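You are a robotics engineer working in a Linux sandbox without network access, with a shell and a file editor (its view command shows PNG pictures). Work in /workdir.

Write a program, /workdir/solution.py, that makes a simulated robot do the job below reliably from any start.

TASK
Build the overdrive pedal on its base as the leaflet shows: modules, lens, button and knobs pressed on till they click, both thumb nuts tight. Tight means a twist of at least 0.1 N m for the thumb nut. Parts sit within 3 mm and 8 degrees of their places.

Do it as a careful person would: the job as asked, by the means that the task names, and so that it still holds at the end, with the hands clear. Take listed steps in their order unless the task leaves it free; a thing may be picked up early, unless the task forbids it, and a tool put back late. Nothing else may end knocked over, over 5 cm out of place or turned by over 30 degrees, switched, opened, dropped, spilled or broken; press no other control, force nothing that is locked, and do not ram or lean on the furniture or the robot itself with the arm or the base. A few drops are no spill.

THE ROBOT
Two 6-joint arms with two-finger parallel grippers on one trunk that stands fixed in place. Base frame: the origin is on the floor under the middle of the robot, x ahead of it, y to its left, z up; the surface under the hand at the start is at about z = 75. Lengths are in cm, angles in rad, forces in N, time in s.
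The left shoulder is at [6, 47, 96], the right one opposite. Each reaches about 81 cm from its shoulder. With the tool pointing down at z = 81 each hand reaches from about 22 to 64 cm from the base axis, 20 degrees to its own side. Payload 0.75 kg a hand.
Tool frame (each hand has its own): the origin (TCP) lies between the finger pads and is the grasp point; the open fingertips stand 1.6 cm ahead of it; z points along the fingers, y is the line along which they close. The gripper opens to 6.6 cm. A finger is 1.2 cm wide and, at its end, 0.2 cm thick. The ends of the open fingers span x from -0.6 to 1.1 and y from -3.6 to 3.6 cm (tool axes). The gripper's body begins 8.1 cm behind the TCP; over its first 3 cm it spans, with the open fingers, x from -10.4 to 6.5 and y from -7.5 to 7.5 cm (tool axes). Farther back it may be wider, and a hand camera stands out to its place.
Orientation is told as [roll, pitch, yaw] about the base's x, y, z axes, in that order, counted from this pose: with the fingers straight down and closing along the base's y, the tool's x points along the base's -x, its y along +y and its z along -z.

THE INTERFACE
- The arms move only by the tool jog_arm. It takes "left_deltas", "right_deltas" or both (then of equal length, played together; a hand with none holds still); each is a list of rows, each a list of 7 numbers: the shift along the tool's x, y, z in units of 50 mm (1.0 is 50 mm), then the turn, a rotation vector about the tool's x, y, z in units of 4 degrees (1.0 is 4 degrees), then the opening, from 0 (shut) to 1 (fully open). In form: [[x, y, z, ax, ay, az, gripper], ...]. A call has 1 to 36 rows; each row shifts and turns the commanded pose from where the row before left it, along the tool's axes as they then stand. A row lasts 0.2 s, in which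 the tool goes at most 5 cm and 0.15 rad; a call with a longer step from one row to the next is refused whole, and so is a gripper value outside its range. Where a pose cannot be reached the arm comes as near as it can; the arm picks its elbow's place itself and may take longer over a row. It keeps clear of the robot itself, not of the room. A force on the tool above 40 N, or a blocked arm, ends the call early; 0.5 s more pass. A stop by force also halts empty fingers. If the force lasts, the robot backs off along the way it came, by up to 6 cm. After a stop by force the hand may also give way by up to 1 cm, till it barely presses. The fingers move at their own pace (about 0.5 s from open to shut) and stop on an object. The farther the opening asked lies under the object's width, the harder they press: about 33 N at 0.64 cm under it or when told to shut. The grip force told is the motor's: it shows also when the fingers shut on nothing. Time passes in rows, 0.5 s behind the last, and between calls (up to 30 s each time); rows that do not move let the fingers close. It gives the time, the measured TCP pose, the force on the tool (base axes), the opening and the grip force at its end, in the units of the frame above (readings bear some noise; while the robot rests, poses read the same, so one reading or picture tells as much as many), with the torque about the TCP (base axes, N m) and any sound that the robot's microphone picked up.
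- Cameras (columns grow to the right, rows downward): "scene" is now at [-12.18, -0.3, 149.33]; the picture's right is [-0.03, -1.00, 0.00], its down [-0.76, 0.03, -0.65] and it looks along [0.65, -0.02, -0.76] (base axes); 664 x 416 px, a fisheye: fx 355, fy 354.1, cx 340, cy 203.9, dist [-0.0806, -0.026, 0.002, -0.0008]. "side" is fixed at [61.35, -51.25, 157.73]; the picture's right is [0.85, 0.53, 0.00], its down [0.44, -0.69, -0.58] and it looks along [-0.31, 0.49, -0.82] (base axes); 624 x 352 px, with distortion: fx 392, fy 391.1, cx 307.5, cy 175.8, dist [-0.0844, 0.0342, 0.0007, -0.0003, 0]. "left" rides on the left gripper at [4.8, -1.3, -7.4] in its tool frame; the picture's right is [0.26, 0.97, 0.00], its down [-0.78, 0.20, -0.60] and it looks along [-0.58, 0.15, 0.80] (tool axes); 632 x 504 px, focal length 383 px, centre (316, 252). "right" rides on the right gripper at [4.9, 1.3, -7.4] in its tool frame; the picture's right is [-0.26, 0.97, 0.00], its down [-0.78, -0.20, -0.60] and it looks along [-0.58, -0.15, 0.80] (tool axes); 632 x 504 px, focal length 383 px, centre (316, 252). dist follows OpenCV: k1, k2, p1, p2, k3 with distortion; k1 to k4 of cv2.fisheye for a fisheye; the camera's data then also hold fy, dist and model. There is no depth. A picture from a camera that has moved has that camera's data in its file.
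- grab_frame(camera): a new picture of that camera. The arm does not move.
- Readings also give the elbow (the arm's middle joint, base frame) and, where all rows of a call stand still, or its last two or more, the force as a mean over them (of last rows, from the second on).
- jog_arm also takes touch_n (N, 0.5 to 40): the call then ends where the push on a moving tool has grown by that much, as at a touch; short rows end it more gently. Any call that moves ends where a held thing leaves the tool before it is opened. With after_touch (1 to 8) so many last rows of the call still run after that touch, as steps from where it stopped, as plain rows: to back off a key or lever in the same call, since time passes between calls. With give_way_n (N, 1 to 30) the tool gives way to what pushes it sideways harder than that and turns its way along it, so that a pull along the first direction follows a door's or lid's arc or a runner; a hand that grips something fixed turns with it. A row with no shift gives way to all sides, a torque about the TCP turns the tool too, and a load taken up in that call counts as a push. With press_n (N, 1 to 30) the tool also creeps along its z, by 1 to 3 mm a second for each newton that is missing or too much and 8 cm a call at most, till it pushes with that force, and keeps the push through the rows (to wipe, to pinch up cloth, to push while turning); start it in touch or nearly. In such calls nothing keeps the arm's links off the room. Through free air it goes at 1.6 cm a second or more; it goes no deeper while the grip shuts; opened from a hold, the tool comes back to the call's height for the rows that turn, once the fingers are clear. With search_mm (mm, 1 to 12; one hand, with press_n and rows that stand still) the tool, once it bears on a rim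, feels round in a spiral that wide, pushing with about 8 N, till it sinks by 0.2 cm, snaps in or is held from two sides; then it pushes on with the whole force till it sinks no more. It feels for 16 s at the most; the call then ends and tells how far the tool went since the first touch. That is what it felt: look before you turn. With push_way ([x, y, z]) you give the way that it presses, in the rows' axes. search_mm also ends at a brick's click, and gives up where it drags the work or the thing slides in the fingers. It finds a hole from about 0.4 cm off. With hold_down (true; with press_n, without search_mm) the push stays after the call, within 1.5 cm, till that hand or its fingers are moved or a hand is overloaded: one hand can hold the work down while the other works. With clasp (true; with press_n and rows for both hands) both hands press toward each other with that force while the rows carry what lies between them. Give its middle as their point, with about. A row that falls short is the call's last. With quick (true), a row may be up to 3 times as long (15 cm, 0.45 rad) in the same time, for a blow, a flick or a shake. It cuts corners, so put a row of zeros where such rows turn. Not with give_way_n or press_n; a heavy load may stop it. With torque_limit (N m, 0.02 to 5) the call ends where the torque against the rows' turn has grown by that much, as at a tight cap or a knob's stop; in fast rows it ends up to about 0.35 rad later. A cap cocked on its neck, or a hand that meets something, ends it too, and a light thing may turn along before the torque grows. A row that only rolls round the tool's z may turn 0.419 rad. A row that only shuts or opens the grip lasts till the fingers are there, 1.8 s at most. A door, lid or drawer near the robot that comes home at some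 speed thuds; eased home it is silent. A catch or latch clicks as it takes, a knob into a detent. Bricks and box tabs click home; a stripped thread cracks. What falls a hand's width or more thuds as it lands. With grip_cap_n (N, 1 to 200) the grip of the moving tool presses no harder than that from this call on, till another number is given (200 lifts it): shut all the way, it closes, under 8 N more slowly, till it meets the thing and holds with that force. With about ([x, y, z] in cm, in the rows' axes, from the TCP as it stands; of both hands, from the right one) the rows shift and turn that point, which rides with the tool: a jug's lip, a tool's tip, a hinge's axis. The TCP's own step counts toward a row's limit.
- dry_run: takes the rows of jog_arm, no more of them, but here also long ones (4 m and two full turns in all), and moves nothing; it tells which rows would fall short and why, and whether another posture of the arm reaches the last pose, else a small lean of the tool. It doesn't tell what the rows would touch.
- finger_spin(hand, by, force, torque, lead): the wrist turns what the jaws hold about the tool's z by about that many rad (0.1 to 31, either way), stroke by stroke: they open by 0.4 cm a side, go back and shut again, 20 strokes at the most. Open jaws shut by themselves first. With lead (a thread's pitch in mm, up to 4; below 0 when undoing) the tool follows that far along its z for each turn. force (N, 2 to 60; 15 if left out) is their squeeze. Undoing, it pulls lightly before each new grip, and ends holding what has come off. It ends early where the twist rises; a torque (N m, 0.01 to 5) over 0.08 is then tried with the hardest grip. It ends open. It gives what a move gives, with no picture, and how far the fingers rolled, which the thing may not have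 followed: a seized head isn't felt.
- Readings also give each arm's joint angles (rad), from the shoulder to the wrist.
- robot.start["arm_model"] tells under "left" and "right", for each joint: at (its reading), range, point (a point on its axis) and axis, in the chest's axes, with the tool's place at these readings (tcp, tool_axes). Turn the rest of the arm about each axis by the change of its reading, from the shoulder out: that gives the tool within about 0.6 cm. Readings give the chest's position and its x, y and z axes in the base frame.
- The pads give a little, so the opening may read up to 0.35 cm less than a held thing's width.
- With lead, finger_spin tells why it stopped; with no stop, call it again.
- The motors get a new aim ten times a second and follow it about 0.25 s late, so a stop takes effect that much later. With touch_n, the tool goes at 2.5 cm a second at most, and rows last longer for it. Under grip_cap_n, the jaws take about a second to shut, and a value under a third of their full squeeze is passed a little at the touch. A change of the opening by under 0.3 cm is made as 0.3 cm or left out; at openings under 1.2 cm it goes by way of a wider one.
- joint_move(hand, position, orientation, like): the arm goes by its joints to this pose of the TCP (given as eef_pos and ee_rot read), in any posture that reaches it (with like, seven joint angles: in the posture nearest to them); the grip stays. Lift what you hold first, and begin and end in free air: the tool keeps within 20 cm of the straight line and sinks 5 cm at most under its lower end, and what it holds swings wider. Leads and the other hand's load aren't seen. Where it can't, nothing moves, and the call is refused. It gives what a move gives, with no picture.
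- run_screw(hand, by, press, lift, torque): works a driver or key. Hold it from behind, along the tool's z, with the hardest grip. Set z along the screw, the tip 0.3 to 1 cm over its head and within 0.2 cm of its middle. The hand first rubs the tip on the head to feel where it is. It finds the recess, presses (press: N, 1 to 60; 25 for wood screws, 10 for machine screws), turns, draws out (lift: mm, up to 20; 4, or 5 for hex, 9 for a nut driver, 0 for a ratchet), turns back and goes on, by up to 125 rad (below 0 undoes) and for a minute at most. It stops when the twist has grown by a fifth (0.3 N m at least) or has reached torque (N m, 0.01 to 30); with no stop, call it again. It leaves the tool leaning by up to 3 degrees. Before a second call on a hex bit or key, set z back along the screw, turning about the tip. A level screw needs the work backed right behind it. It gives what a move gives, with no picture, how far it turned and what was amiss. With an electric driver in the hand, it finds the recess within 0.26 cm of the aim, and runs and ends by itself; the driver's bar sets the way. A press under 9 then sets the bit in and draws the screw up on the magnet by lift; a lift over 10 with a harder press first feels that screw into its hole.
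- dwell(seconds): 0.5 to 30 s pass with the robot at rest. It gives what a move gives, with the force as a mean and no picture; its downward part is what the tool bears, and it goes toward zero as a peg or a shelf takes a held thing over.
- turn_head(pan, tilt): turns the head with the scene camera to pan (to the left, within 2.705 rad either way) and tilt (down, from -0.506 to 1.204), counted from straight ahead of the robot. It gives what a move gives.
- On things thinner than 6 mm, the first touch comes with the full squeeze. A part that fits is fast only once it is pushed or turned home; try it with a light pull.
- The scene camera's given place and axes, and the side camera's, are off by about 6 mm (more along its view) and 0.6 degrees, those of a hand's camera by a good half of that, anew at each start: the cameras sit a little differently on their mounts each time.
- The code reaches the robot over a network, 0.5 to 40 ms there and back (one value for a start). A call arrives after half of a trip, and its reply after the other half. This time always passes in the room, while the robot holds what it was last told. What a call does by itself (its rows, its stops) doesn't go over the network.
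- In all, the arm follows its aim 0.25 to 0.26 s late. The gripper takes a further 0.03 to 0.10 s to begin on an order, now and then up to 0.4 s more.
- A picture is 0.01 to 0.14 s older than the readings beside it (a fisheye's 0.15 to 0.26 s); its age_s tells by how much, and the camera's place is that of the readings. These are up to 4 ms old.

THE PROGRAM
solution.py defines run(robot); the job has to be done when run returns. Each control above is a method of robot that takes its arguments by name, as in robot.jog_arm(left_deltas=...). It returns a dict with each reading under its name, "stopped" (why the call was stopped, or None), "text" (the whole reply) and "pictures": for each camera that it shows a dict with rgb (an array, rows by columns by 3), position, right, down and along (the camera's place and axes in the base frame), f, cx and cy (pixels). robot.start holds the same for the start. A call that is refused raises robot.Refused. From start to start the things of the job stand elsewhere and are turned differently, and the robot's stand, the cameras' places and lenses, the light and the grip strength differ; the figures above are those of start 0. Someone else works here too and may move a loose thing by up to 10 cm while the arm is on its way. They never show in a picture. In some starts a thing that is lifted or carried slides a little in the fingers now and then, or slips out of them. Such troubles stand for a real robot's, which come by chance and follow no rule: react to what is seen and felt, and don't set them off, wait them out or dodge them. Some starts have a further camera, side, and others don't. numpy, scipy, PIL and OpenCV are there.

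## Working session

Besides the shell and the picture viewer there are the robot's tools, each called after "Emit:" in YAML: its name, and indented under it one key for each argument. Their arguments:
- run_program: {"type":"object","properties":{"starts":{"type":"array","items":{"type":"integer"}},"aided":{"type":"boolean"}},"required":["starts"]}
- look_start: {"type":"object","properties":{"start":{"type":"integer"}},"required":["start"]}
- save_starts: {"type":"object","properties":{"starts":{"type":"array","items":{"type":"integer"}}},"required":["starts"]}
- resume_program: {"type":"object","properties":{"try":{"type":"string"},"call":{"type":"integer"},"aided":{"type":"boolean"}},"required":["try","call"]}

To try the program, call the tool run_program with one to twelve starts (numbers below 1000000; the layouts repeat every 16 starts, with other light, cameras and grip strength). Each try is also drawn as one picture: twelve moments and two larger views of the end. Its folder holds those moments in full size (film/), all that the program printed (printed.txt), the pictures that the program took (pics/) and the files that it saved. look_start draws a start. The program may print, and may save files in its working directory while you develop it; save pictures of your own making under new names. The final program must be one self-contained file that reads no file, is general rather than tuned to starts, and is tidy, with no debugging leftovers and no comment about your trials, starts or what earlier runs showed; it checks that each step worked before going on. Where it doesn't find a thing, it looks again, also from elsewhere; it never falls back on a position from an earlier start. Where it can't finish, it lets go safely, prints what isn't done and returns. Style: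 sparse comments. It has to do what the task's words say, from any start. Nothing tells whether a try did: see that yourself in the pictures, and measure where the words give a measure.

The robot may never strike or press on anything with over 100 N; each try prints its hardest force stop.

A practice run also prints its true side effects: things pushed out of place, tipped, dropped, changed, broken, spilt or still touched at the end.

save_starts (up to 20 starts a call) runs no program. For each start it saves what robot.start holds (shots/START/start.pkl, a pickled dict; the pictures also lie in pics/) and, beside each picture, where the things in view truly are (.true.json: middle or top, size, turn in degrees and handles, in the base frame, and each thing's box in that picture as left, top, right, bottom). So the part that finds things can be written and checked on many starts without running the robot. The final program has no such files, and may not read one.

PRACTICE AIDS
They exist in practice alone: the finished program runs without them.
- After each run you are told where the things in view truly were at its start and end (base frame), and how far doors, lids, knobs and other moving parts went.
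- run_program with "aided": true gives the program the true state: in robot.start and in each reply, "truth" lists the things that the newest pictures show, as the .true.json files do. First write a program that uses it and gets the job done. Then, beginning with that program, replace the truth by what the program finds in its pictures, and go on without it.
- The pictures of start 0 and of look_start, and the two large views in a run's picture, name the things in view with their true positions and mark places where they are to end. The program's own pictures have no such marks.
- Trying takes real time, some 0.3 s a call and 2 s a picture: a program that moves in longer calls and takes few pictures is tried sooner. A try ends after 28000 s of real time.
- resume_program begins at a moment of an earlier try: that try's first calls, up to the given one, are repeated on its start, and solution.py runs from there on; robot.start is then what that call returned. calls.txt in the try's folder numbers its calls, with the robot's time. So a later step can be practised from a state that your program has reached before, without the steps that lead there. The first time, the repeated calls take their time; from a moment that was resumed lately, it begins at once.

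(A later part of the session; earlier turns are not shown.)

```bash
cd /workdir; cat dev/src/a_geom.py dev/src/b_parts.py
```

```text
"""Builds the overdrive pedal. Lengths are in cm, angles in rad; poses are 4x4 matrices in the robot's base frame."""
import itertools

import cv2
import numpy as np
from scipy.spatial import ConvexHull

DEG = np.pi / 180
X, Y, Z = np.eye(3)
inv = np.linalg.inv
norm = np.linalg.norm
PAINTS = ["metal", "black", "white", "cream", "chrome", "wood", "brass",
          "yellow", "orange", "red", "green", "blue", "navy"]


# ---------------------------------------------------------------- geometry

def unit(v):
    return v / (norm(v, axis=-1, keepdims=True) + 1e-12)


def wrap(angle, period=2 * np.pi):
    return (angle + period / 2) % period - period / 2


def shift(*p):
    T = np.eye(4)
    T[:3, 3] = p
    return T


def turn(v):
    T = np.eye(4)
    T[:3, :3] = cv2.Rodrigues(np.asarray(v, float))[0]
    return T


def twist(x):
    T = turn(x[3:])
    T[:3, 3] = x[:3]
    return T


def untwist(T):
    v = np.array([T[2, 1] - T[1, 2], T[0, 2] - T[2, 0], T[1, 0] - T[0, 1]]) / 2
    sin, cos = norm(v), (T[0, 0] + T[1, 1] + T[2, 2] - 1) / 2
    if sin < 1e-4 and cos < 0:
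        return np.r_[T[:3, 3], cv2.Rodrigues(T[:3, :3].copy())[0].ravel()]
    return np.r_[T[:3, 3], v * (np.arctan2(sin, cos) / sin if sin > 1e-9 else 1)]


def nudge(T, x):
    """Shifts a pose and turns it about its own origin, both along the outer axes."""
    out = turn(x[3:]) @ T
    out[:3, 3] = T[:3, 3] + x[:3]
    return out


def gap(A, B):
    """The nudge that takes A to B."""
    return np.r_[B[:3, 3] - A[:3, 3], untwist(B @ inv(A))[3:]]


def apply(T, points):
    return points @ T[:3, :3].T + T[:3, 3]


def axes_pose(position, axes):
    u, _, v = np.linalg.svd(np.array(axes, float).T)
    T = shift(*position)
    T[:3, :3] = u @ v
    return T


def lean(T):
    return np.arccos(np.clip(T[2, 2], -1, 1))


def heading(T):
    return np.arctan2(T[1, 0], T[0, 0])


def slope(function, x, step=1e-5):
    y = function(x)
    return y, np.stack([(function(x + step * e) - y) / step for e in np.eye(len(x))], -1)


class Shape:
    """A union of convex solids, with points along the edges that a camera can see."""

    def __init__(self, paint, step=0.12):
        self.step, self.paint = step, PAINTS.index(paint)
        self.corners, self.faces, self.paints, self.tubes, self.rows = [], [], [], [], []
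        self.packed = None

    def painted(self, paint):
        self.paint = PAINTS.index(paint)
        return self

    def _solid(self, corners):
        hull = ConvexHull(corners)
        _, first = np.unique(hull.equations.round(4) + 0.0, axis=0, return_index=True)
        self.corners.append(corners)
        self.faces.append(hull.equations[first])
        self.paints.append(self.paint)
        return hull

    def _edge(self, points, along, n1, n2, bevel, weight):
        row = np.zeros((len(points), 15))
        row[:, :3], row[:, 3:6], row[:, 6:9], row[:, 9:12] = points, along, n1, n2
        row[:, 12:] = bevel, weight, self.paint
        self.rows.append(row)

    def _spaced(self, length):
        n = int(length / self.step + 0.637)
        return (np.arange(n)[:, None] + 0.5) / max(n, 1)

    def block(self, corners, bevel=0.0, weight=1.0):
        corners = np.array(corners, float)
        hull = self._solid(corners)
        for i, near in enumerate(hull.neighbors):
            for j in near[near > i]:
                n1, n2 = hull.equations[i, :3], hull.equations[j, :3]
                if n1 @ n2 < 0.995:
                    a, b = corners[np.intersect1d(hull.simplices[i], hull.simplices[j])]
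                    self._edge(a + self._spaced(norm(b - a)) * (b - a), unit(b - a), n1, n2, bevel, weight)
        return self

    def box(self, xs, ys, zs, bevel=0.0, weight=1.0):
        return self.block(list(itertools.product(xs, ys, zs)), bevel, weight)

    def _circle(self, radius):
        a = np.arange(max(12, int(2 * np.pi * radius / min(self.step, 0.15) / 4 + 0.637) * 4))
        a = (a + 0.5) * 2 * np.pi / len(a)
        return np.c_[np.cos(a), np.sin(a), 0 * a], np.c_[-np.sin(a), np.cos(a), 0 * a]

    def lathe(self, x, y, profile, bevel=0.0, weight=1.0):
        """A convex solid of revolution; the profile lists (radius, z) from the bottom up."""
        a = np.arange(12) * np.pi / 6
        self._solid(np.array([[x + r * np.cos(b), y + r * np.sin(b), z] for r, z in profile for b in a]))
        normals = [(0, -1)] + [unit(np.array([z1 - z0, r0 - r1]))
                               for (r0, z0), (r1, z1) in zip(profile, profile[1:])] + [(0, 1)]
        for (r, z), below, above in zip(profile, normals, normals[1:]):
            out, along = self._circle(r)
            self._edge(out * r + (x, y, z), along, out * below[0] + Z * below[1], out * above[0] + Z * above[1],
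                       bevel, weight)
        for (r0, z0), (r1, z1) in zip(profile, profile[1:]):
            self.tubes.append((x, y, r0, z0, r1, z1, weight, self.paint))
        return self

    def hole(self, x, y, z, radius, up=1):
        out, along = self._circle(radius)
        self._edge(out * radius + (x, y, z), along, Z * up, Z * up, 0, 1)
        return self

    def print(self, z, outline, weight=1.0):
        points = np.array([(x, y, z) for x, y in outline])
            self._edge(a + self._spaced(norm(b - a)) * (b - a), unit(b - a), Z, Z, 0, weight)
        return self

    def pack(self):
        if self.packed is None:
            self.packed = np.vstack(self.rows)
            self.points = np.vstack([self.packed[:, :3]] + [
                [(x, y, z0)] + self._spaced(z1 - z0) * (0, 0, z1 - z0) + r * min(r0, r1)
                for x, y, r0, z0, r1, z1, _, _ in self.tubes for r in (X, Y, -X, -Y)])
            self.low = np.array([c.min(0) for c in self.corners])
            self.high = np.array([c.max(0) for c in self.corners])
            self.middle = (self.low.min(0) + self.high.max(0)) / 2
            self.radius = max(norm(c - self.middle, axis=1).max() for c in self.corners)
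        return self

    def outline(self, eye):
        """Edge points as seen from eye, their directions, outward directions (zero for creases), weights and paints."""
        E = self.pack().packed
        P, along, n1, n2, bevel = E[:, :3], E[:, 3:6], E[:, 6:9], E[:, 9:12], E[:, 12:13]
        ray = unit(eye - P)
        f1, f2 = (n1 * ray).sum(1), (n2 * ray).sum(1)
        rim = (f1 > 0.01) != (f2 > 0.01)
        middle = unit(n1 + n2)
        across = unit(np.cross(along, ray))
        across *= np.sign((across * middle).sum(1))[:, None]
        out = np.where(rim[:, None], across, middle)
        P = P + bevel * (out - (n1 + n2) / (1 + (n1 * n2).sum(1))[:, None])
        sharp = np.where((n1 * n2).sum(1) > 0.999, 1, np.where(bevel[:, 0] > 0.015, 0.15, 0.4))
        weight = E[:, 13] * (np.maximum(f1, f2) > 0.01) * np.where(rim, 1, sharp)
        parts = [(P, along, out * rim[:, None], weight, E[:, 14])]
        for x, y, r0, z0, r1, z1, w, paint in self.tubes:
            t = self._spaced(z1 - z0)
            away = eye - (x, y, z0)
            cos = (r0 + (r1 - r0) / (z1 - z0) * away[2]) / (np.hypot(*away[:2]) + 1e-9)
            for side in (-1, 1):
                a = np.arctan2(away[1], away[0]) + side * np.arccos(np.clip(cos, -1, 1))
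                radial = np.array([np.cos(a), np.sin(a), 0])
                line = radial * (r1 - r0) + Z * (z1 - z0)
                parts.append((radial * r0 + (x, y, z0) + t * line, 0 * t + unit(line), 0 * t + radial,
                              0 * t[:, 0] + w * (abs(cos) < 0.97), 0 * t[:, 0] + paint))
        return [np.concatenate(p) for p in zip(*parts)]

    def hides(self, eye, points, grow=0.0, spare=0.1):
        """Which points lie behind this shape, as seen from eye."""
        self.pack()
        hidden = np.zeros(len(points), bool)
        length = norm(points - eye, axis=1)
        ray = (points - eye) / length[:, None]
        for faces, low, high in zip(self.faces, self.low, self.high):
            centre = (low + high) / 2 - eye
            near = np.flatnonzero(centre @ centre - (ray @ centre) ** 2 < (norm(high - low) / 2 + grow) ** 2)
            if len(near):
                rate = ray[near] @ faces[:, :3].T + 1e-12
                t = (grow - faces[:, 3] - faces[:, :3] @ eye) / rate
                enter = np.where(rate < 0, t, 0).max(1)
                leave = np.where(rate > 0, t, np.inf).min(1)
                hidden[near] |= np.maximum(enter, 0) + 0.02 < np.minimum(leave, length[near] - spare)
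        return hidden

    def distance(self, points, limit=2.0):
        """A lower bound of the least distance from the points to this shape; below zero inside."""
        self.pack()
        points = points[((points > self.low.min(0) - limit) & (points < self.high.max(0) + limit)).all(1)]
        for faces, low, high in zip(self.faces, self.low, self.high):
            if not len(points):
                break
            outside = norm(np.maximum(np.maximum(low - points, points - high), 0), axis=1)
            near = outside < max(limit, 1e-6)
            if near.any():
                d = (points[near] @ faces[:, :3].T + faces[:, 3]).max(1)
                limit = min(limit, np.where(d > 0, np.maximum(d, outside[near]), d).min())
        return limit


# ---------------------------------------------------------------- the kit, as the leaflet shows it
# The pedal's frame: origin on the middle of the base plate's top, x toward the foot switch.

MAT = -0.5
TABLE = MAT - 0.9
POSTS, POST_TOP = (-9.5, 9.5), 5.2
POTS = (-6.4, -3.0, 0.4)
SOCKETS = {"red": -4.7, "yellow": -1.3, "blue": 3.2}
SWITCH, LAMP = 6.4, 3.4
BOARD_Z, COVER_TOP = 1.9, 3.96
TIP, PAD = 1.62, 0.36        # the fingertip's end and the finger's middle line, in the tool's frame


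def both(a, b):
    return [(a, b), (-b, -a)]


def with_nest(s):
    s.painted("wood")
    for end, arm in zip(both(11.06, 11.855), both(8.5, 11.06)):
        s.box(end, (-3.755, 3.755), (MAT, -0.115), 0.03)
        for ys in both(2.96, 3.755):
            s.box(arm, ys, (MAT, -0.115), 0.03)
    return s


def plate_shape():
    s = Shape("metal", 0.25).box((-10.99, 10.99), (-2.88, 2.88), (MAT - 0.03, -0.02), 0.1, 0.4)
    for x in POSTS:
        s.lathe(x, 0, [(0.25, 0), (0.25, POST_TOP - 0.14), (0.15, POST_TOP)], weight=1.5)
    s.painted("blue").box((5.4, 7.4), (-1, 1), (0, 0.01), weight=1.5).painted("black")
    for end, arm in zip(both(2.5, 2.8), both(1.21, 2.5)):
        s.box(end, (-1.68, 1.68), (0, 0.54), 0.06)
        for ys in both(1.38, 1.68):
            s.box(arm, ys, (0, 0.54), 0.06)
    return s


def board_shape():
    s = Shape("green", 0.2).box((-10.3, 10.3), (-2.29, 2.29), (0, 0.16), 0.02)
    for x in POSTS:
        s.hole(x, 0, 0.16, 0.3).hole(x, 0, 0, 0.3, -1)
    s.painted("metal")
    for x in POTS:
        s.lathe(x, 0, [(0.8, 0.16), (0.8, 0.96)], 0.04, 0.6).lathe(x, 0, [(0.3, 0.96), (0.3, 3.27), (0.2, 3.37)])
    s.lathe(SWITCH, 0, [(0.58, 1.56), (0.58, 2.86), (0.47, 2.98)])
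    s.lathe(SWITCH, 0, [(0.45, 2.98), (0.45, 3.68), (0.35, 3.78)])
    s.painted("blue").box((SWITCH - 0.9, SWITCH + 0.9), (-0.9, 0.9), (0.16, 1.56), 0.04)
    for paint, x in SOCKETS.items():
        s.painted(paint)
        for xs, ys in zip(both(0.64, 0.84), both(1.05, 1.245)):
            s.box(np.add(xs, x), (-1.245, 1.245), (0.16, 0.46), 0.02).box((x - 0.64, x + 0.64), ys, (0.16, 0.46), 0.02)
    return s


def cover_shape():
    s = Shape("orange", 0.2).box((-11, 11), (-2.9, 2.9), (0, COVER_TOP), 0.005)
    for x, r in [(x, 0.325) for x in POSTS] + [(x, 0.405) for x in POTS] + [(SWITCH, 0.68)]:
        s.hole(x, 0, COVER_TOP, r)
    return s.painted("white").lathe(LAMP, 0, [(0.25, COVER_TOP), (0.25, 4.47), (0.15, 4.57)], weight=2)


def spacer_shape(paint, h):
    s = Shape(paint).lathe(0, 0, [(0.605, -h / 2), (0.605, h / 2)], 0.03)
    return s.hole(0, 0, h / 2, 0.28).hole(0, 0, -h / 2, 0.28, -1)


def battery_shape():
    s = Shape("navy").box((-2.4, 2.1), (-1.3, 1.3), (-0.85, 0.85), 0.12).painted("metal")
    s.print(0.85, [(-0.14, 0.58), (0.12, 0.58), (0.4, -0.28), (0.69, 0.58), (0.95, 0.58), (0.53, -0.6),
                   (0.27, -0.6), (-0.14, 0.58)], 2)
    s.print(0.85, [(-1.45, -0.42), (-1.07, -0.62), (-0.75, -0.45), (-0.63, 0), (-0.73, 0.45), (-1.08, 0.61),
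                   (-1.42, 0.48), (-1.52, 0.2), (-1.42, -0.1)], 2)
    for ys in both(0.3, 0.95):
        s.box((2.1, 2.4), ys, (-0.32, 0.32), 0.2, 0.3)
    return s


def finger_shape(side):
    """The tapering end of a finger; its origin is on the tool's z, moved out by half the opening."""
    s = Shape("black", 0.15).block([(x, side * y, z) for xs, ys, z in
                                    [((-0.14, 0.86), (0, 0.16), 1.62), ((-1.38, 1.6), (0.324, 1.727), -2.03)]
                                    for x in xs for y in ys])
    s.rows = [row for row in s.rows if len(row) and row[:, 2].max() > -1.9]
    return s


def palm_shape(side):
    cube = np.array(list(itertools.product((-1, 1), repeat=3)))
    s = Shape("black", 0.7).box((-3.4, 2.8), (-7.5, 7.5), (-10.7, -8.1)).box((-3.6, 3.2), (-3.2, 3.2), (-21, -10.7))
    s.block(apply(shift(-8.75, 0, -11.5) @ turn(Y * 25 * DEG), cube * (2.2, 2.3, 1.3)))
    s.box((-7, -3.4), (-2, 2), (-14, -11))
    return s.block(apply(shift(5.3, -1.3 * side, -8.05) @ turn(-Y * 36 * DEG), cube * (1.0, 1.15, 0.95)))


PLATE, NEST, BASE = plate_shape(), with_nest(Shape("wood", 0.25)), with_nest(plate_shape())
RAILS = Shape("wood").box((-7.4, -6.6), (-2.8, 2.8), (-1, 0), 0.03).box((6.6, 7.4), (-2.8, 2.8), (-1, 0), 0.03)
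FINGERS = {side: finger_shape(side) for side in (1, -1)}
KNUCKLES = {side: Shape("black", 0.5).block([(x, side * y, z) for xs, ys, z in [
    ((-1.38, 1.6), (0.32, 1.73), -2.03), ((-2.3, 2.86), (0.55, 3.0), -4.53), ((-2.9, 3.1), (0.62, 3.0), -5.93),
    ((-3.2, 2.1), (0.8, 3.0), -8.1)] for x in xs for y in ys]) for side in (1, -1)}
PALMS = {side: palm_shape(side) for side in (1, -1)}
TRUNK = Shape("black", 500).box((-40, 12), (-60, 60), (-40, -12.6))     # from between the shoulders
PEG = Shape("wood").lathe(0, 0, [(0.25, -0.3), (0.25, 0.3)], 0.03)
SHAPES = {
    "board": board_shape(),
    "cover": cover_shape(),
    "battery": battery_shape(),
    "long spacer": spacer_shape("black", 1.9),
    "short spacer": spacer_shape("white", 1.58),
    "nut": Shape("brass").lathe(0, 0, [(0.62, -0.65), (0.62, -0.25)], weight=0.5)
    .lathe(0, 0, [(0.845, -0.25), (0.845, 0.65)], 0.03).hole(0, 0, 0.65, 0.28).hole(0, 0, -0.65, 0.28, -1),
    "lens": Shape("green").lathe(0, 0, [(0.6, -0.54), (0.6, 0.26), (0.4, 0.53)]).hole(0, 0, -0.54, 0.24, -1),
    "button": Shape("chrome").lathe(0, 0, [(1.15, -0.6), (1.15, 0.45), (1.02, 0.6)]).hole(0, 0, -0.6, 0.45, -1),
    "knob": Shape("cream").lathe(0, 0, [(1.11, -0.9), (1.11, -0.66)], 0.05)
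    .lathe(0, 0, [(0.845, -0.66), (0.845, 0.75), (0.735, 0.88)]).hole(0, 0, -0.9, 0.3, -1),
    **{paint + " module": Shape(paint).box((-0.6, 0.6), (-1, 1), (-0.7, 0.7), 0.08) for paint in SOCKETS},
}


class Kind:
    """A sort of part: the turns that leave it the same, the ways it can lie, and where the fingers may take it."""

    def __init__(self, name, count, grips, rims=(0.22, 0.22), spins=1, flips=False):
        self.name, self.count, self.shape, self.round = name, count, SHAPES[name].pack(), spins > 2
        self.grips, self.flips = grips, flips
        self.rims = rims        # how far the fingertips stay above its underside, on the bench and on the pedal
        self.paint, self.size = PAINTS[self.shape.paints[0]], self.shape.high.max(0) - self.shape.low.min(0)
        self.big, self.foot = self.size[0] > 10, self.shape.low[:, 2].min()
        self.same = [turn(Z * 2 * np.pi * i / spins) @ turn(X * np.pi * flip)
                     for flip in range(1 + flips) for i in range(spins)]
        self.rests, corners = [], np.vstack(self.shape.corners)
        for R in [np.eye(4)] + [turn(v * np.pi / 2) for v in (Y, X, 2 * X, -X, -Y) if not self.big]:
            R = max((turn(np.cross(Z, R[:3, 2]) * a * DEG) @ R for a in range(-12, 13, 2)),
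                    key=lambda R: apply(R, corners)[:, 2].min())
            if all(norm(R[2, :3] - (other @ S)[2, :3]) > 0.1 for other, _ in self.rests for S in self.same):
                period = 2 * np.pi / sum((R @ S @ inv(R))[2, 2] > 0.99 for S in self.same)
                self.rests.append((shift(0, 0, -apply(R, corners)[:, 2].min()) @ R, period))
        self.oriented = Kind(name, count, grips, rims, spins) if flips else self


def grips(width, z=0.0, x=0.0, ways=1, frame=np.eye(4), cost=0.0):
    """Frames whose origin the fingers aim at and whose y they close along, with the part's width there."""
    return [(shift(x, 0, z) @ frame @ turn(Z * 2 * np.pi * i / ways), width, cost) for i in range(ways)]


ACROSS, ON_END = turn(Z * np.pi / 2), turn(X * np.pi / 2)
KINDS = {kind.name: kind for kind in [
    Kind("cover", 1, sum((grips(5.8, 2.6, x, 2, cost=abs(x) / 2) for x in (0, -2, 2)), [])),
    Kind("board", 1, grips(0.6, 2.0, POTS[2], 24), rims=(1.15, 1.15)),
    Kind("battery", 1, sum((grips(2.6, 0.2, x - 0.15, 2, cost=2 * abs(x)) for x in (0, -1.2, 1.2)), [])
         + grips(1.7, 0, -0.15, 2, ON_END, 2), rims=(0.22, 0.5)),
    Kind("knob", 3, grips(1.68, 0.1), rims=(0.47, 0.42), spins=24),
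    Kind("button", 1, grips(2.3), spins=24),
    Kind("nut", 2, grips(1.67, 0.2), rims=(0.22, 0.3), spins=24),
    Kind("lens", 1, grips(1.2), spins=24),
    *(Kind(paint + " module", 1, grips(2.0) + grips(1.2, frame=ACROSS, cost=1) + grips(1.4, frame=ON_END, cost=1),
           rims=(0.22, 0.5), spins=2, flips=True) for paint in SOCKETS),
    Kind("long spacer", 2, grips(1.2) + grips(1.9, frame=ON_END, cost=3), spins=24, flips=True),
    Kind("short spacer", 2, grips(1.2) + grips(1.58, frame=ON_END, cost=3), spins=24, flips=True)]}
for shape in (PLATE, NEST, BASE, RAILS, PEG, TRUNK, *FINGERS.values(), *KNUCKLES.values(), *PALMS.values()):
    shape.pack()
```

```bash
cd /workdir; cat dev/src/e_bench.py dev/src/f_find.py
```

```text
# ---------------------------------------------------------------- the bench: what stands where, and moving among it

# views of the pedal for the calibration: the hand's yaw and pitch, its distance, and the aim along the pedal
STATIONS = [(0, 10, 31, 0), (45, 20, 24, 0), (90, 5, 22, 2), (130, 0, 26, 0), (60, 40, 17, -3), (20, 30, 19, 3),
            (0, 0, 16, 5), (-45, 0, 24, 2), (-90, 0, 20, 3), (75, 15, 15, 5), (30, -15, 27, 0)]


class Thing:
    def __init__(self, kind, pose, shape=None):
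        self.kind, self.pose, self.shape = kind, pose, (shape or SHAPES[kind]).pack()
        self.sort, self.step = KINDS.get(kind), None

    @property
    def centre(self):
        return apply(self.pose, self.shape.middle)

    @property
    def corners(self):
        return apply(self.pose, np.vstack(self.shape.corners))

    def holds(self, point, margin):
        return self.shape.distance(apply(inv(self.pose), point[None]), 1) < margin


def apart(a, A, b, B, limit):
    """The distance between two posed shapes, if under limit."""
    a.pack(), b.pack()
    if norm(apply(A, a.middle) - apply(B, b.middle)) > a.radius + b.radius + max(limit, 0):
        return limit
    T = inv(B) @ A
    return a.distance(apply(inv(T), b.points), b.distance(apply(T, a.points), limit))


class Bench:
    def __init__(self, robot):
        self.robot = robot
        self.arms = [Arm(robot, "left"), Arm(robot, "right")]
        self.base, self.calibration, self.things = None, None, []
        self.mat, self.wall = None, np.inf
        self.trying, self.failed = None, []     # the hand pose being worked toward, and those that led to trouble

    def other(self, arm):
        return self.arms[arm is self.arms[0]]

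    def nearest(self, thing):
        return min(self.arms, key=lambda arm: norm(arm.shoulder - thing.centre))

    def level(self, height):
        return (self.base.pose[2, 3] if self.base else 77) + height

    def room(self, arm, T, width, load=(), skip=(), limit=1.5, enough=-0.2):
        """The least gap between the loaded hand at T and what is on the bench, or the first one under enough."""
        pieces = arm.pieces(T, width) + [(shape, T @ hold) for shape, hold in load]
        other = self.other(arm)
        things = [(t.shape, t.pose) for t in self.things if t.pose is not None and t not in skip
                  and t not in (arm.held, other.held) and norm(t.centre - T[:3, 3]) < t.shape.radius + 26]
        floor = self.level(TABLE if self.mat else MAT)
        for shape, pose in pieces:
            corners = apply(pose, np.vstack(shape.corners))
            limit = min(limit, corners[:, 2].min() - floor, self.wall - corners[:, 0].max())
            for obstacle, place in things:
                limit = apart(shape, pose, obstacle, place, limit)
            if limit < enough:
                return limit
        return limit

    def between(self, arm, T, width, load=()):
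        """What is left of the gap that an arm at T should keep from the other arm."""
        other = self.other(arm)
        there = other.tool()
        if norm(there[:3, 3] - T[:3, 3]) > 50:
            return 2
        theirs, bones, mine = other.pieces(there, other.width), other.bones(other.q), arm.bones(arm.rough_joints(T))
        if other.held:
            theirs.append((other.held.shape, there @ other.hold))
        gaps = [norm(mine[:, None] - bones, axis=2).min() - 12, theirs[0][0].distance(apply(inv(there), mine), 10) - 8]
        for shape, pose in arm.pieces(T, width) + [(shape, T @ hold) for shape, hold in load]:
            gaps.append(shape.distance(apply(inv(pose), bones), 10) - 8)
            gaps += [apart(shape, pose, b, B, 5) - 3 for b, B in theirs]
        return min(gaps)

    def raised(self, arm, T, height):
        """The pose lifted to a height, and drawn in toward the shoulder as far as the reach asks."""
        T = shift(0, 0, max(0, height - T[2, 3])) @ T
        inward = unit((arm.shoulder - T[:3, 3]) * (1, 1, 0))
        for _ in range(20):
            if arm.stretch(T) > 59.2:
                T = shift(*inward * 0.5) @ T
        return T

    def way_out(self, arm, T, width, load):
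        """Poses that lead straight back from T till the hand and its load are clear of the things behind the mat."""
        axis = (T @ arm.hold)[:3, 0] * (1, 1, 0) if arm.held and arm.held.sort.big else X
        back = 0.3 * Z - (axis * np.sign(axis[0]) if abs(axis[0]) > 0.5 else X)
        others, way = [t for t in self.things if "clutter" not in t.kind], [T]
        while len(way) < 12 and self.room(arm, way[-1], width, load, others) < (1 if len(way) > 1 else 0):
            way.append(shift(*2 * back) @ way[-1])
        return way

    def route(self, arm, T, width, margin=1.0):
        """Joint angles that lead to T with room all the way, or None."""
        load = [(arm.held.shape, arm.hold)] if arm.held else []
        least = min(self.between(arm, arm.tool(), width, load) - 0.3, 0)
        if self.between(arm, T, width, load) < 0:
            return None
        zones = [t for t in self.things if "clutter" in t.kind]
        out, into = (self.way_out(arm, P, width, load) for P in (arm.tool(), T))
        ends = [(way[0][:3, 3], self.room(arm, way[0], width, load, zones if way[1:] else (), enough=-9) - 0.1)
                for way in (out, into)]

        def needed(P):
            reach = [(room, norm(P[:3, 3] - end)) for end, room in ends]
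            return min(margin, *(min(room + 0.7 * d, max(room, -0.1) + 0.12 * d) for room, d in reach))

        def free(path, skip=()):
            for a, b in zip(path, path[1:]):
                n = int(norm((b - a) * (55, 50, 35, 20, 20, 12)) / 1.5) + 1
                for t in np.random.default_rng(0).permutation(n):
                    P = arm.tool(a + (b - a) * (t + 0.5) / n)
                    need = needed(P)
                    if self.room(arm, P, width, load, skip, 1.0, need) < need:
                        return False
                    if self.between(arm, P, width, load) < least:
                        return False
            return True

        def detours():
            yield []
            here, there = out[-1], into[-1]
            low = max(min(here[2, 3], there[2, 3]), self.level(3))
            for back, rise in itertools.product((0, 7, 14), (1.5, 4, 7, 10, 14, 19)):
                first, last = (self.raised(arm, P, low + rise) for P in (here, there))
                aside = [shift(-back, arm.side * back / 2, 0) @ P for P in (first, last) if back]
                start, end = (nudge(P, gap(P, top) * min(2 / rise, 0.5)) for P, top in ((here, first), (there, last)))
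                yield [arm.joints(P) for P in (start, first, *aside, last, end)]

        head, tail = [arm.q] + [arm.joints(P) for P in out[1:]], [arm.joints(P) for P in into[::-1]]
        if free(head, zones) and free(tail, zones):
            return next((head[1:] + way + tail for way in detours() if free(head[-1:] + way + tail[:1])), None)
        return None

    def travel(self, arm, T, opening=None):
        opening = arm.opening if opening is None else opening
        width = arm.width if arm.held else max(opening, arm.width)
        path = self.route(arm, T, width)
        if path is None and self.park(self.other(arm)):
            path = self.route(arm, T, width)
        path = path or self.route(arm, T, width, 0.4) or self.route(arm, T, width, 0.1)
        if path is None:
            raise Trouble(f"no free way for the {arm.name} arm")
        arm.opening = opening
        if norm(arm.tool()[:3, 3] - T[:3, 3]) > 6:
            arm.trim, arm.anchored = np.eye(4), False
            path[-1] = arm.joints(T)
        if arm.follow(path, 2.5 if arm.held else 3.5):
            raise Trouble(f"the {arm.name} arm was stopped on its way")

    def park(self, arm):
        """Takes an arm out of the other's way; tells whether it moved."""
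        T = shift(31, arm.side * 40, self.level(20)) @ hand_pose(-arm.side * 0.3)
        if norm(arm.tool()[:3, 3] - T[:3, 3]) < 3:
            return False
        path = self.route(arm, T, arm.width) or self.route(arm, T, arm.width, 0.3)
        if path:
            arm.follow(path)
        return bool(path)

    def viewpoint(self, arm, target, distance, orientation, ray=17 * DEG):
        """The tool's pose that puts the target in the clear part of the picture."""
        eye = arm.mount[:3, 3]
        spot = eye + distance * unit(np.array([-np.tan(ray), -eye[1] / distance, 1]))
        return shift(*target) @ orientation @ shift(*-spot)

    def look(self, arm, picture=None):
        picture = picture or self.robot.grab_frame(camera=arm.name)["pictures"][arm.name]
        tool, other = arm.tool(), self.other(arm)
        back = inv(tool @ arm.mount)
        screens = [(shape, back @ T, 0.1 if self.calibration else 0.5) for shape, T in arm.pieces(tool, arm.width)[1:]]
        screens += [(shape, back @ T, 0.25) for shape, T in other.pieces(other.tool(), other.width)]
        centre = np.array([picture["cx"], picture["cy"]]) - 0.5
        return View(picture["rgb"], picture["f"], centre, tool @ arm.mount, screens, arm.balance)

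    # -- calibration

    def find_base(self):
        """Looks over the bench till one of the hands sees the base plate."""
        spots = [(x, y, yaw) for yaw in (0, 0.7) for x, y in ((33, 8), (33, 22), (42, 10), (26, 5))]
        for (x, y, yaw), arm in itertools.product(spots, self.arms):
            self.park(self.other(arm))
            self.travel(arm, shift(x, arm.side * y, self.level(24)) @ hand_pose(-arm.side * yaw), 6.6)
            view = self.look(arm)
            tint = mat_tint(view.rgb)
            view.balance = view.balance if tint is None else tint
            guesses = []
            for centre, area in view.blobs("blue", 40):
                p = view.on_plane(centre, self.level(-0.7))
                if 0.3 < area / (2 * view.f / norm(p - view.pose[:3, 3])) ** 2 < 2:
                    guesses += [view.scan(BASE, shift(*p) @ turn(Z * a) @ shift(-SWITCH, 0, 0), 8)
                                for a in np.arange(0, 360, 5) * DEG]
            if guesses:
                T = max(guesses, key=lambda guess: guess[0])[1]
                sigma = [1.5] * 3 + [0.06] * 3
                fit = Fit([(view, BASE)], lambda d: [inv(view.pose) @ nudge(T, d)], sigma, (10, 6, 4, 3))
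                if fit.support[0] > 0.6 and fit.seen[0] > 100:
                    self.base = Thing("base", T, BASE)
                    self.things.append(self.base)
                    self.wall = T[0, 3] + 13
                    return arm
        raise Trouble("the base plate was not found")

    def fit_mount(self, arm, shots):
        """Finds where the camera sits on the gripper, from the fingers' edges in (view, opening) pairs."""
        bare = [(View(v.rgb, v.f, v.centre, None, [], arm.balance), w) for v, w in shots]
        terms = [(view, FINGERS[s]) for view, _ in bare for s in (1, -1)]
        sigma = np.array([0.25, 0.25, 0.35, 0.007, 0.007, 0.007])

        def place(x):
            back = inv(arm.mount @ twist(x))
            return [back @ shift(0, s * w / 2, 0) for _, w in bare for s in (1, -1)]

        traces = [Trace(view, shape, T) for (view, shape), T in zip(terms, place(np.zeros(6)))]
        shades = [np.log(trace.view.map("smooth").mean(2) + 10) for trace in traces]

        def contrast(x, d):
            total = 0
            for trace, shade, T in zip(traces, shades, place(x)):
                uv, n = trace.view.pixel(apply(T, trace.points[trace.rim])), trace.normal[trace.rim] * d
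                total += np.minimum(np.diff(sample(shade, np.stack([uv - n, uv + n])), axis=0), 0.6).sum()
            return total

        x = np.zeros(6)
        for d in (14, 8, 4, 2):
            best = contrast(x, d)
            for _, step in itertools.product(range(4), np.vstack([np.eye(6)[:3], -np.eye(6)[:3]]) * d * 0.012):
                while (score := contrast(x + step, d)) > best:
                    x, best = x + step, score
        fit = Fit(terms, place, sigma, (5, 3, 3), x)
        if np.mean(fit.support) < 0.5:
            raise Trouble(f"the {arm.name} fingers were not made out")
        arm.mount = arm.mount @ twist(fit.x)
        log('mount', arm.name, fit.x, np.round(fit.support, 2), arm.balance)

    def in_way(self, view, but):
        """The parts that may hide others in a view."""
        back = inv(view.pose)
        return [(t.shape, back @ t.pose, 0.05) for t in self.things if t not in but and t.sort and t.pose is not None]

    def leads(self, view, doubt):
        """The likeliest ways in which a view may be off, in units of the doubt, when that is large."""
        small, corners, leads = view.cut((0, 0), view.size, 2), BASE.points[::len(BASE.points) // 12], []
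        pedal = inv(view.pose) @ self.base.pose
        for x in np.random.default_rng(0).normal(size=(30, 6)):
            for radius in (60, 6):
                _, score, _, spot = cv2.minMaxLoc(small.match(BASE, self.base.pose @ twist(doubt @ x), radius))
                J = slope(lambda y: small.pixel(apply(pedal @ twist(doubt @ y), corners)).ravel(), x)[1] / 3
                miss = np.tile(np.subtract(spot, radius) / 3, len(corners))
                x = x + np.linalg.solve(J.T @ J + np.eye(6), J.T @ miss - x)
            leads.append((score - 0.003 * x @ x, x))
        return [x for _, x in sorted(leads, key=lambda lead: -lead[0])[:6]]

    def anchor(self, arm, view, learn=True):
        """Corrects a view's pose, and the arm's, by what is fixed to the pedal; the calibration learns from it."""
        fixed = self.fixed()
        doubt = np.linalg.cholesky(self.calibration.doubt(arm))
        pedal = inv(view.pose) @ self.base.pose
        blur = norm(doubt[:3], axis=1).max() * view.f / norm(pedal[:3, 3])
        inner = [inv(self.base.pose) @ t.pose for t in fixed]

        def attempt(x):
            return Fit([(view, t.shape) for t in fixed], lambda y: [pedal @ twist(doubt @ y) @ T for T in inner],
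                       np.ones(6), (10, 6, 4, 3) if blur > 4 else (8, 4, 3), x, lambda v: self.in_way(v, fixed))

        fit, unsure = attempt(None), blur > 4 and len(fixed) == 1
        if unsure and fit.merit < 0.78 and sum(fit.seen) > 60:
            fit = max([fit] + [attempt(x) for x in self.leads(view, doubt)], key=lambda fit: fit.merit)
            fit = max(fit, attempt(fit.x), key=lambda fit: fit.merit)
        self.last = fit  # dev
        if sum(fit.seen) < 60 or fit.merit < (0.62 if unsure else 0.5):
            return False
        seen = pedal @ twist(doubt @ fit.x)
        if learn:
            self.calibration.add(arm, seen, inv(doubt).T @ fit.info @ inv(doubt))
            move = self.calibration.pedal() @ inv(self.base.pose)
            for thing in self.things:
                thing.pose = None if thing.pose is None else move @ thing.pose
        view.pose, view.doubt = self.base.pose @ inv(seen), 0.05
        self.trim(arm, view.pose)
        return True

    def trim(self, arm, camera):
        arm.trim, arm.anchored = camera @ inv(arm.tool(errors=arm.errors) @ arm.mount), True
        arm.read(arm.reply)

    def fixed(self):
        """What is fitted to the pedal and serves as a landmark."""
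        return [t for t in self.things if t is self.base or t.step and (t.sort.big or t.step.z >= COVER_TOP)]

    def calibrate(self):
        first = self.find_base()
        self.calibration, views = Calibration(self.arms, self.base.pose), []
        for arm in (first, self.other(first)):
            self.park(self.other(arm))
            shots = []
            for opening in (2.4, 4.2, 6.6):
                self.travel(arm, shift(31 + opening / 2, arm.side * 20, self.level(17)) @ hand_pose(0, -0.2), opening)
                arm.grip(opening)
                shots.append((self.look(arm), arm.width))
            tints_seen = [t for t in (mat_tint(view.rgb) for view, _ in shots) if t is not None]
            arm.balance = np.median(tints_seen, axis=0) if tints_seen else arm.balance
            self.fit_mount(arm, shots)
            taken = []
            for yaw, pitch, distance, along in STATIONS:
                target = self.base.pose[:3, 3] + Y * arm.side * along
                view = self.glance(arm, target, distance, hand_pose(-arm.side * yaw * DEG, pitch * DEG))
                taken += [(view, inv(self.base.pose) @ view.pose)] if view and view.anchored else []
            if len(taken) < 6:
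                raise Trouble(f"the {arm.name} camera could not be calibrated")
            views += taken
        for view, pose in views:
            view.pose = self.base.pose @ pose
        return [view for view, _ in views]

    def glance(self, arm, target, distance, orientation, ray=25 * DEG):
        """A view of the target from about this way, or None."""
        outward = unit((target - arm.shoulder) * (1, 1, 0))
        for tilt, more in itertools.product(np.arange(0, 50, 5) * DEG, (0, 3)):
            T = self.viewpoint(arm, target, distance + more, turn(np.cross(outward, Z) * tilt) @ orientation, ray)
            if arm.reaches(T, 57.5) and self.room(arm, T, 6.6, limit=3) >= 2:
                self.travel(arm, T, 6.6)
                view, arm.anchored = self.look(arm), False
                before = view.pose  # dev
                view.anchored = self.anchor(arm, view)
                view.maps.clear()
                log('glance', arm.name, view.anchored, round(tilt / DEG), np.round(self.last.support, 2), np.round(self.last.seen), untwist(inv(inv(before) @ self.base.pose) @ inv(view.pose) @ self.base.pose) * np.repeat((10, 1 / DEG), 3))
                return view
        return None


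# ---------------------------------------------------------------- finding the parts

# spots to look at: ahead of the pedal, out to the arm's side, and the camera's heading
TOURS = [[(-12, 3, 30), (-8, 14, 0), (-8, 25, 10), (-8, 37, 0), (5, 38, 0), (5, 30, 40), (5, 22, 0), (6, 12, 50),
          (3, 25, 90)],
         [(-17, 2, 60), (-17, 14, 30), (-17, 26, 0), (-14, 40, -30), (0, 44, -40), (11, 36, -50), (12, 26, 70),
          (12, 14, -30), (10, 3, 30), (0, 4, 70), (-3, 14, -60)]]


class Chart:
    """Top views of the bench: how much the pictures agree that a colour lies at some height over each spot."""
    CELL = 0.2

    def __init__(self, bench, views, height, names, hiding=()):
        self.frame = bench.base.pose @ turn(Z * np.pi / 2)
        xs, ys = np.arange(-24, 18, self.CELL), np.arange(-52, 52, self.CELL)
        self.grid = np.stack(np.meshgrid(xs, ys, [0], indexing="ij"), -1)[:, :, 0]
        self.points = apply(self.frame, self.grid)
        self.points[..., 2] = bench.surface(self.points) + height
        self.weight, sums = 0, dict.fromkeys(names, 0)
        for view in views:
            small, back = view.cut((0, 0), view.size, 2), inv(view.pose)
            P = np.float32(apply(back, self.points))
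            uv = small.pixel(P)
            weight = sample(small.map("clear"), uv) * ((uv > 1) & (uv < small.size - 2)).all(-1) * (P[..., 2] > 4)
            for thing in hiding:
                some, inner = weight > 0, inv(thing.pose)
                weight[some] *= ~thing.shape.hides(apply(inner, view.pose[:3, 3]), apply(inner, self.points[some]))
            weight *= (20 / np.maximum(norm(P, axis=-1), 20)) ** 3
            self.weight = self.weight + weight
            sums = {name: total + weight * sample(small.map(name), uv) for name, total in sums.items()}
        self.votes = {name: total / (self.weight + 0.1) for name, total in sums.items()}

    def peaks(self, name, length, width, least, most):
        """Spots and headings at which a patch of this size stands out."""
        n = int((length / 2 + 1.2) / self.CELL)
        u, v = np.mgrid[-n:n + 1, -n:n + 1] * self.CELL
        yaws, scores = np.arange(0, np.pi, 0.8 / length if length > 3 else 4), []
        for yaw in yaws:
            cos, sin = np.cos(yaw), np.sin(yaw)
            out = np.maximum(abs(u * cos + v * sin) - length / 2, abs(v * cos - u * sin) - width / 2)
            body, ring = out < -0.15, (out > 0.5) & (out < 1.1)
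            scores.append(cv2.filter2D(self.votes[name], -1, body / body.sum() - 0.7 * ring / ring.sum()))
        score, near = np.max(scores, axis=0), int(width / self.CELL) * 2 + 1
        spots = np.argwhere((score == cv2.dilate(score, np.ones((near, near)))) & (score > least))
        return [(self.points[i, j], heading(self.frame) + yaws[np.argmax([s[i, j] for s in scores])])
                for i, j in sorted(spots, key=lambda spot: -score[tuple(spot)])[:most]]


class Finder(Bench):
    def surface(self, points):
        """The height of what a part at these spots rests on."""
        if self.mat is None:
            return self.level(MAT) + 0 * points[..., 2]
        p = apply(inv(self.mat.pose), points)[..., :2]
        on = ((p > self.mat.shape.low[0, :2]) & (p < self.mat.shape.high[0, :2])).all(-1)
        height, p = np.where(on, MAT, TABLE), abs(apply(inv(self.base.pose), points))
        for thing in self.fixed():
            if thing is self.base or thing.sort.big:
                x, y, z = thing.shape.high[0]
                top = z + thing.pose[2, 3] - self.level(0)
                height = np.where((p[..., 0] < x) & (p[..., 1] < y), np.maximum(height, top), height)
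        return self.level(height)

    def on_mat(self, points):
        return (self.surface(points) > self.level(MAT - 0.1)).all()

    def on_pedal(self, pose):
        return (abs(inv(self.base.pose) @ pose)[:2, 3] < (12, 4)).all()

    def find_mat(self, views):
        """Measures the mat, and sets out the zone behind it that the hands keep out of."""
        chart = Chart(self, views, 0, ["mat"])
        green = chart.votes["mat"] > 0.6
        xs, ys = chart.grid[green.sum(1) * Chart.CELL > 25, 0, 0], chart.grid[0, green.sum(0) * Chart.CELL > 8, 1]
        if len(xs) < 50 or len(ys) < 100:
            raise Trouble("the mat was not made out")
        near, far, right, left = xs.min() - 0.55, xs.max() + 0.55, ys.min() - 0.55, ys.max() + 0.55
        self.mat = Thing("mat", chart.frame, Shape("wood", 50).box((near, far), (right, left), (TABLE, MAT)))
        low, tall = ([(far + x, y, z) for x, z in side for y in (-70, 70)] for side in (
            [(0.2, TABLE), (0.2, 1.8), (25, 9.5), (25, TABLE)], [(5, TABLE), (15, 42), (30, 42), (30, TABLE)]))
        self.things += [self.mat, Thing("low clutter", chart.frame, Shape("white", 500).block(low)),
                        Thing("tall clutter", chart.frame, Shape("white", 500).block(tall)),
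                        Thing("trunk", shift(*self.arms[0].shoulder * (1, 0, 1)), TRUNK)]
        self.wall = np.inf
        log('mat', near, far, right, left)

    def best_views(self, views, centre, radius, most, thing=None):
        """Cuts from those views that show a spot best."""
        probes, ranks = centre + radius * 0.7 * np.array([0 * X, X, Y, -X, -Y, Z * 0.3]), []
        for view in views:
            P = apply(inv(view.pose), probes)
            share = view.shows(P).mean()
            share = share and view.shows(P, self.in_way(view, [thing]) if radius < 5 else ()).mean()
            ranks.append(share ** 3 / max(norm(P[0]), 15) * (share > 0.4))
        return [views[i].around(centre, radius + 1.2) for i in np.argsort(ranks)[::-1][:most] if ranks[i] > 0]

    def refit(self, shape, pose, views, sigma, reach=(5, 3), thing=None):
        """Fits one shape to several views, each of which may be a little off; gives the pose and how well it fits."""
        def place(x):
            return [inv(view.pose) @ shift(*x[6 + 3 * i:9 + 3 * i]) @ nudge(pose, x[:6])
                    for i, view in enumerate(views)]

        doubts = np.repeat([view.doubt for view in views], 3)
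        fit = Fit([(view, shape) for view in views], place, np.r_[sigma, doubts], reach,
                  hiding=lambda view: self.in_way(view, [thing]))
        match = [view.scan(shape, view.pose @ T, 1)[0] for view, T in zip(views, fit.poses)]
        strain = (fit.x[6:] ** 2 / doubts ** 2).mean()
        score = np.average(np.add(fit.support, match), weights=np.add(fit.seen, 1e-6)) / 2 - 0.02 * min(strain, 5)
        return nudge(pose, fit.x[:6]), score

    def judge(self, kind, spot, views, yaw=None, reach=0.6, thing=None):
        """The best way in which a part of this kind could lie near a spot: its score and pose."""
        shape, results = kind.shape, []
        floors = set(self.surface(spot + 0.7 * np.array([X, Y, -X, -Y])))
        floors = {self.level(MAT), self.level(MAT + 1)} if kind.name == "board" else floors
        for (rest, period), floor in itertools.product(kind.rests, floors):
            if yaw is None or rest[2, 2] < 0.5:
                yaws = np.arange(0, period - 0.01, min(0.5 / shape.radius, 0.3))
            else:
                yaws = yaw + np.add.outer([0, np.pi], np.array([-0.4, 0, 0.4]) / shape.radius).ravel()
            guesses = [slide(views[:4], shape, shift(*spot[:2], floor) @ turn(Z * a) @ rest, reach) for a in yaws]
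            results += sorted(guesses, key=lambda guess: -guess[0])[:1 + (period > 4)]
        results.sort(key=lambda guess: -guess[0])
        best = -1, None
        for rough, pose in results[:4]:
            if rough > max(results[0][0] - 0.15, 0.3):
                pose, score = self.refit(shape, pose, views, [0.3, 0.3, 0.04, 0.01, 0.01, 0.15], thing=thing)
                score -= 0.04 * (pose[2, 2] < 0.5 and not kind.flips)
                best = max(best, (score, pose), key=lambda guess: guess[0])
        return best

    def taken(self, point, but=None):
        return any(t is not but and t.kind not in ("mat", "low clutter") and t.pose is not None and t.holds(point, 0.25)
                   for t in self.things)

    def find(self, wanted, views):
        """Gives a pose to as many of these things as the views show."""
        for big in (True, False):
            kinds = [kind for kind in KINDS.values() if kind.big == big and any(t.kind == kind.name for t in wanted)]
            if not kinds:
                continue
            hiding = [t for t in self.things if t.kind == "cover" and t.pose is not None]
            chart = Chart(self, views, 0.7 + big, {kind.paint for kind in kinds} | {"knots"}, hiding)
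            found = []
            for kind in kinds:
                length, width = sorted(kind.size[:2], reverse=True)
                seeds = chart.peaks(kind.paint, length, width, 0.15, kind.count + 6 - 5 * big)
                if "spacer" in kind.name:
                    seeds += [(spot, yaw) for spot, yaw in chart.peaks("knots", 1.4, 1.4, 0.15, 60)
                              if not self.on_mat(spot) and all(norm(spot - p) > 0.5 for p, _ in seeds)]
                for spot, yaw in seeds:
                    cuts = [] if self.taken(spot) else self.best_views(views, spot, kind.shape.radius, 5)
                    if len(cuts) > 1:
                        found.append((*self.judge(kind, spot, cuts, yaw if length > 3 else None, 1.2), kind))
            for score, pose, kind in sorted(found, key=lambda f: -f[0]):
                thing = next((t for t in wanted if t.kind == kind.name and t.pose is None), None)
                free = pose is not None and not self.taken(apply(pose, kind.shape.middle))
                if free and score > 0.3: log('found' if thing and score > 0.62 else '  rival', kind.name, score, pose[:3, 3], pose[2, :3].round(1))  # dev
                if thing and score > 0.62 and free:
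                    thing.pose = pose

    def tour(self, arm, spots):
        views = [self.glance(arm, apply(self.base.pose, np.array([-y * arm.side, x, 0])), 26,
                             hand_pose(-arm.side * yaw * DEG, -15 * DEG)) for x, y, yaw in spots]
        return [view for view in views if view]

    def search(self, things, tours):
        """Goes on tours till these things are found."""
        views = []
        for arm, spots in tours:
            if any(thing.pose is None for thing in things):
                views += self.tour(arm, spots)
                self.find([thing for thing in things if thing.pose is None], views)

    def seek(self, thing):
        """Looks for a part round where it last was, then all over the bench."""
        tours = [(arm, spots) for spots in TOURS for arm in self.arms]
        if thing.pose is not None:
            arm = self.nearest(thing)
            y, x = apply(inv(self.base.pose), thing.centre)[:2] * (-arm.side, 1)
            tours.sort(key=lambda tour: tour[0] is not arm)
            tours.insert(0, (arm, [(x - 5, y, 0), (x + 2, y + 5, 0), (x + 2, y - 5, 40), (x, y, 80), (x - 3, y, -40)]))
        thing.pose, thing.step, thing.sort = None, None, KINDS[thing.kind]
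        self.search([thing], tours)
        if thing.pose is None:
            raise Trouble(f"a {thing.kind} was not found")

    def survey(self, views):
        for arm in sorted(self.arms, key=lambda arm: abs(arm.tool()[1, 3])):
            views += self.tour(arm, TOURS[0])
        self.find_mat(views)
        parts = [Thing(kind.name, None) for kind in KINDS.values() for _ in range(kind.count)]
        self.things += parts
        self.find(parts, views)
        self.search(parts, [(arm, spots) for spots in TOURS[::-1] for arm in self.arms])
        board = next(t for t in parts if t.kind == "board")
        if board.pose is not None:
            self.things.append(Thing("rails", board.pose, RAILS))
        chart = Chart(self, views, 0.3, ["wood"])
        for spot, _ in chart.peaks("wood", 0.6, 0.6, 0.3, 30):
            if not self.taken(spot) and self.on_mat(spot + 1.2 * np.array([X, Y, -X, -Y])):
                self.things.append(Thing("peg", shift(*spot), PEG))
                log('peg', spot)
```

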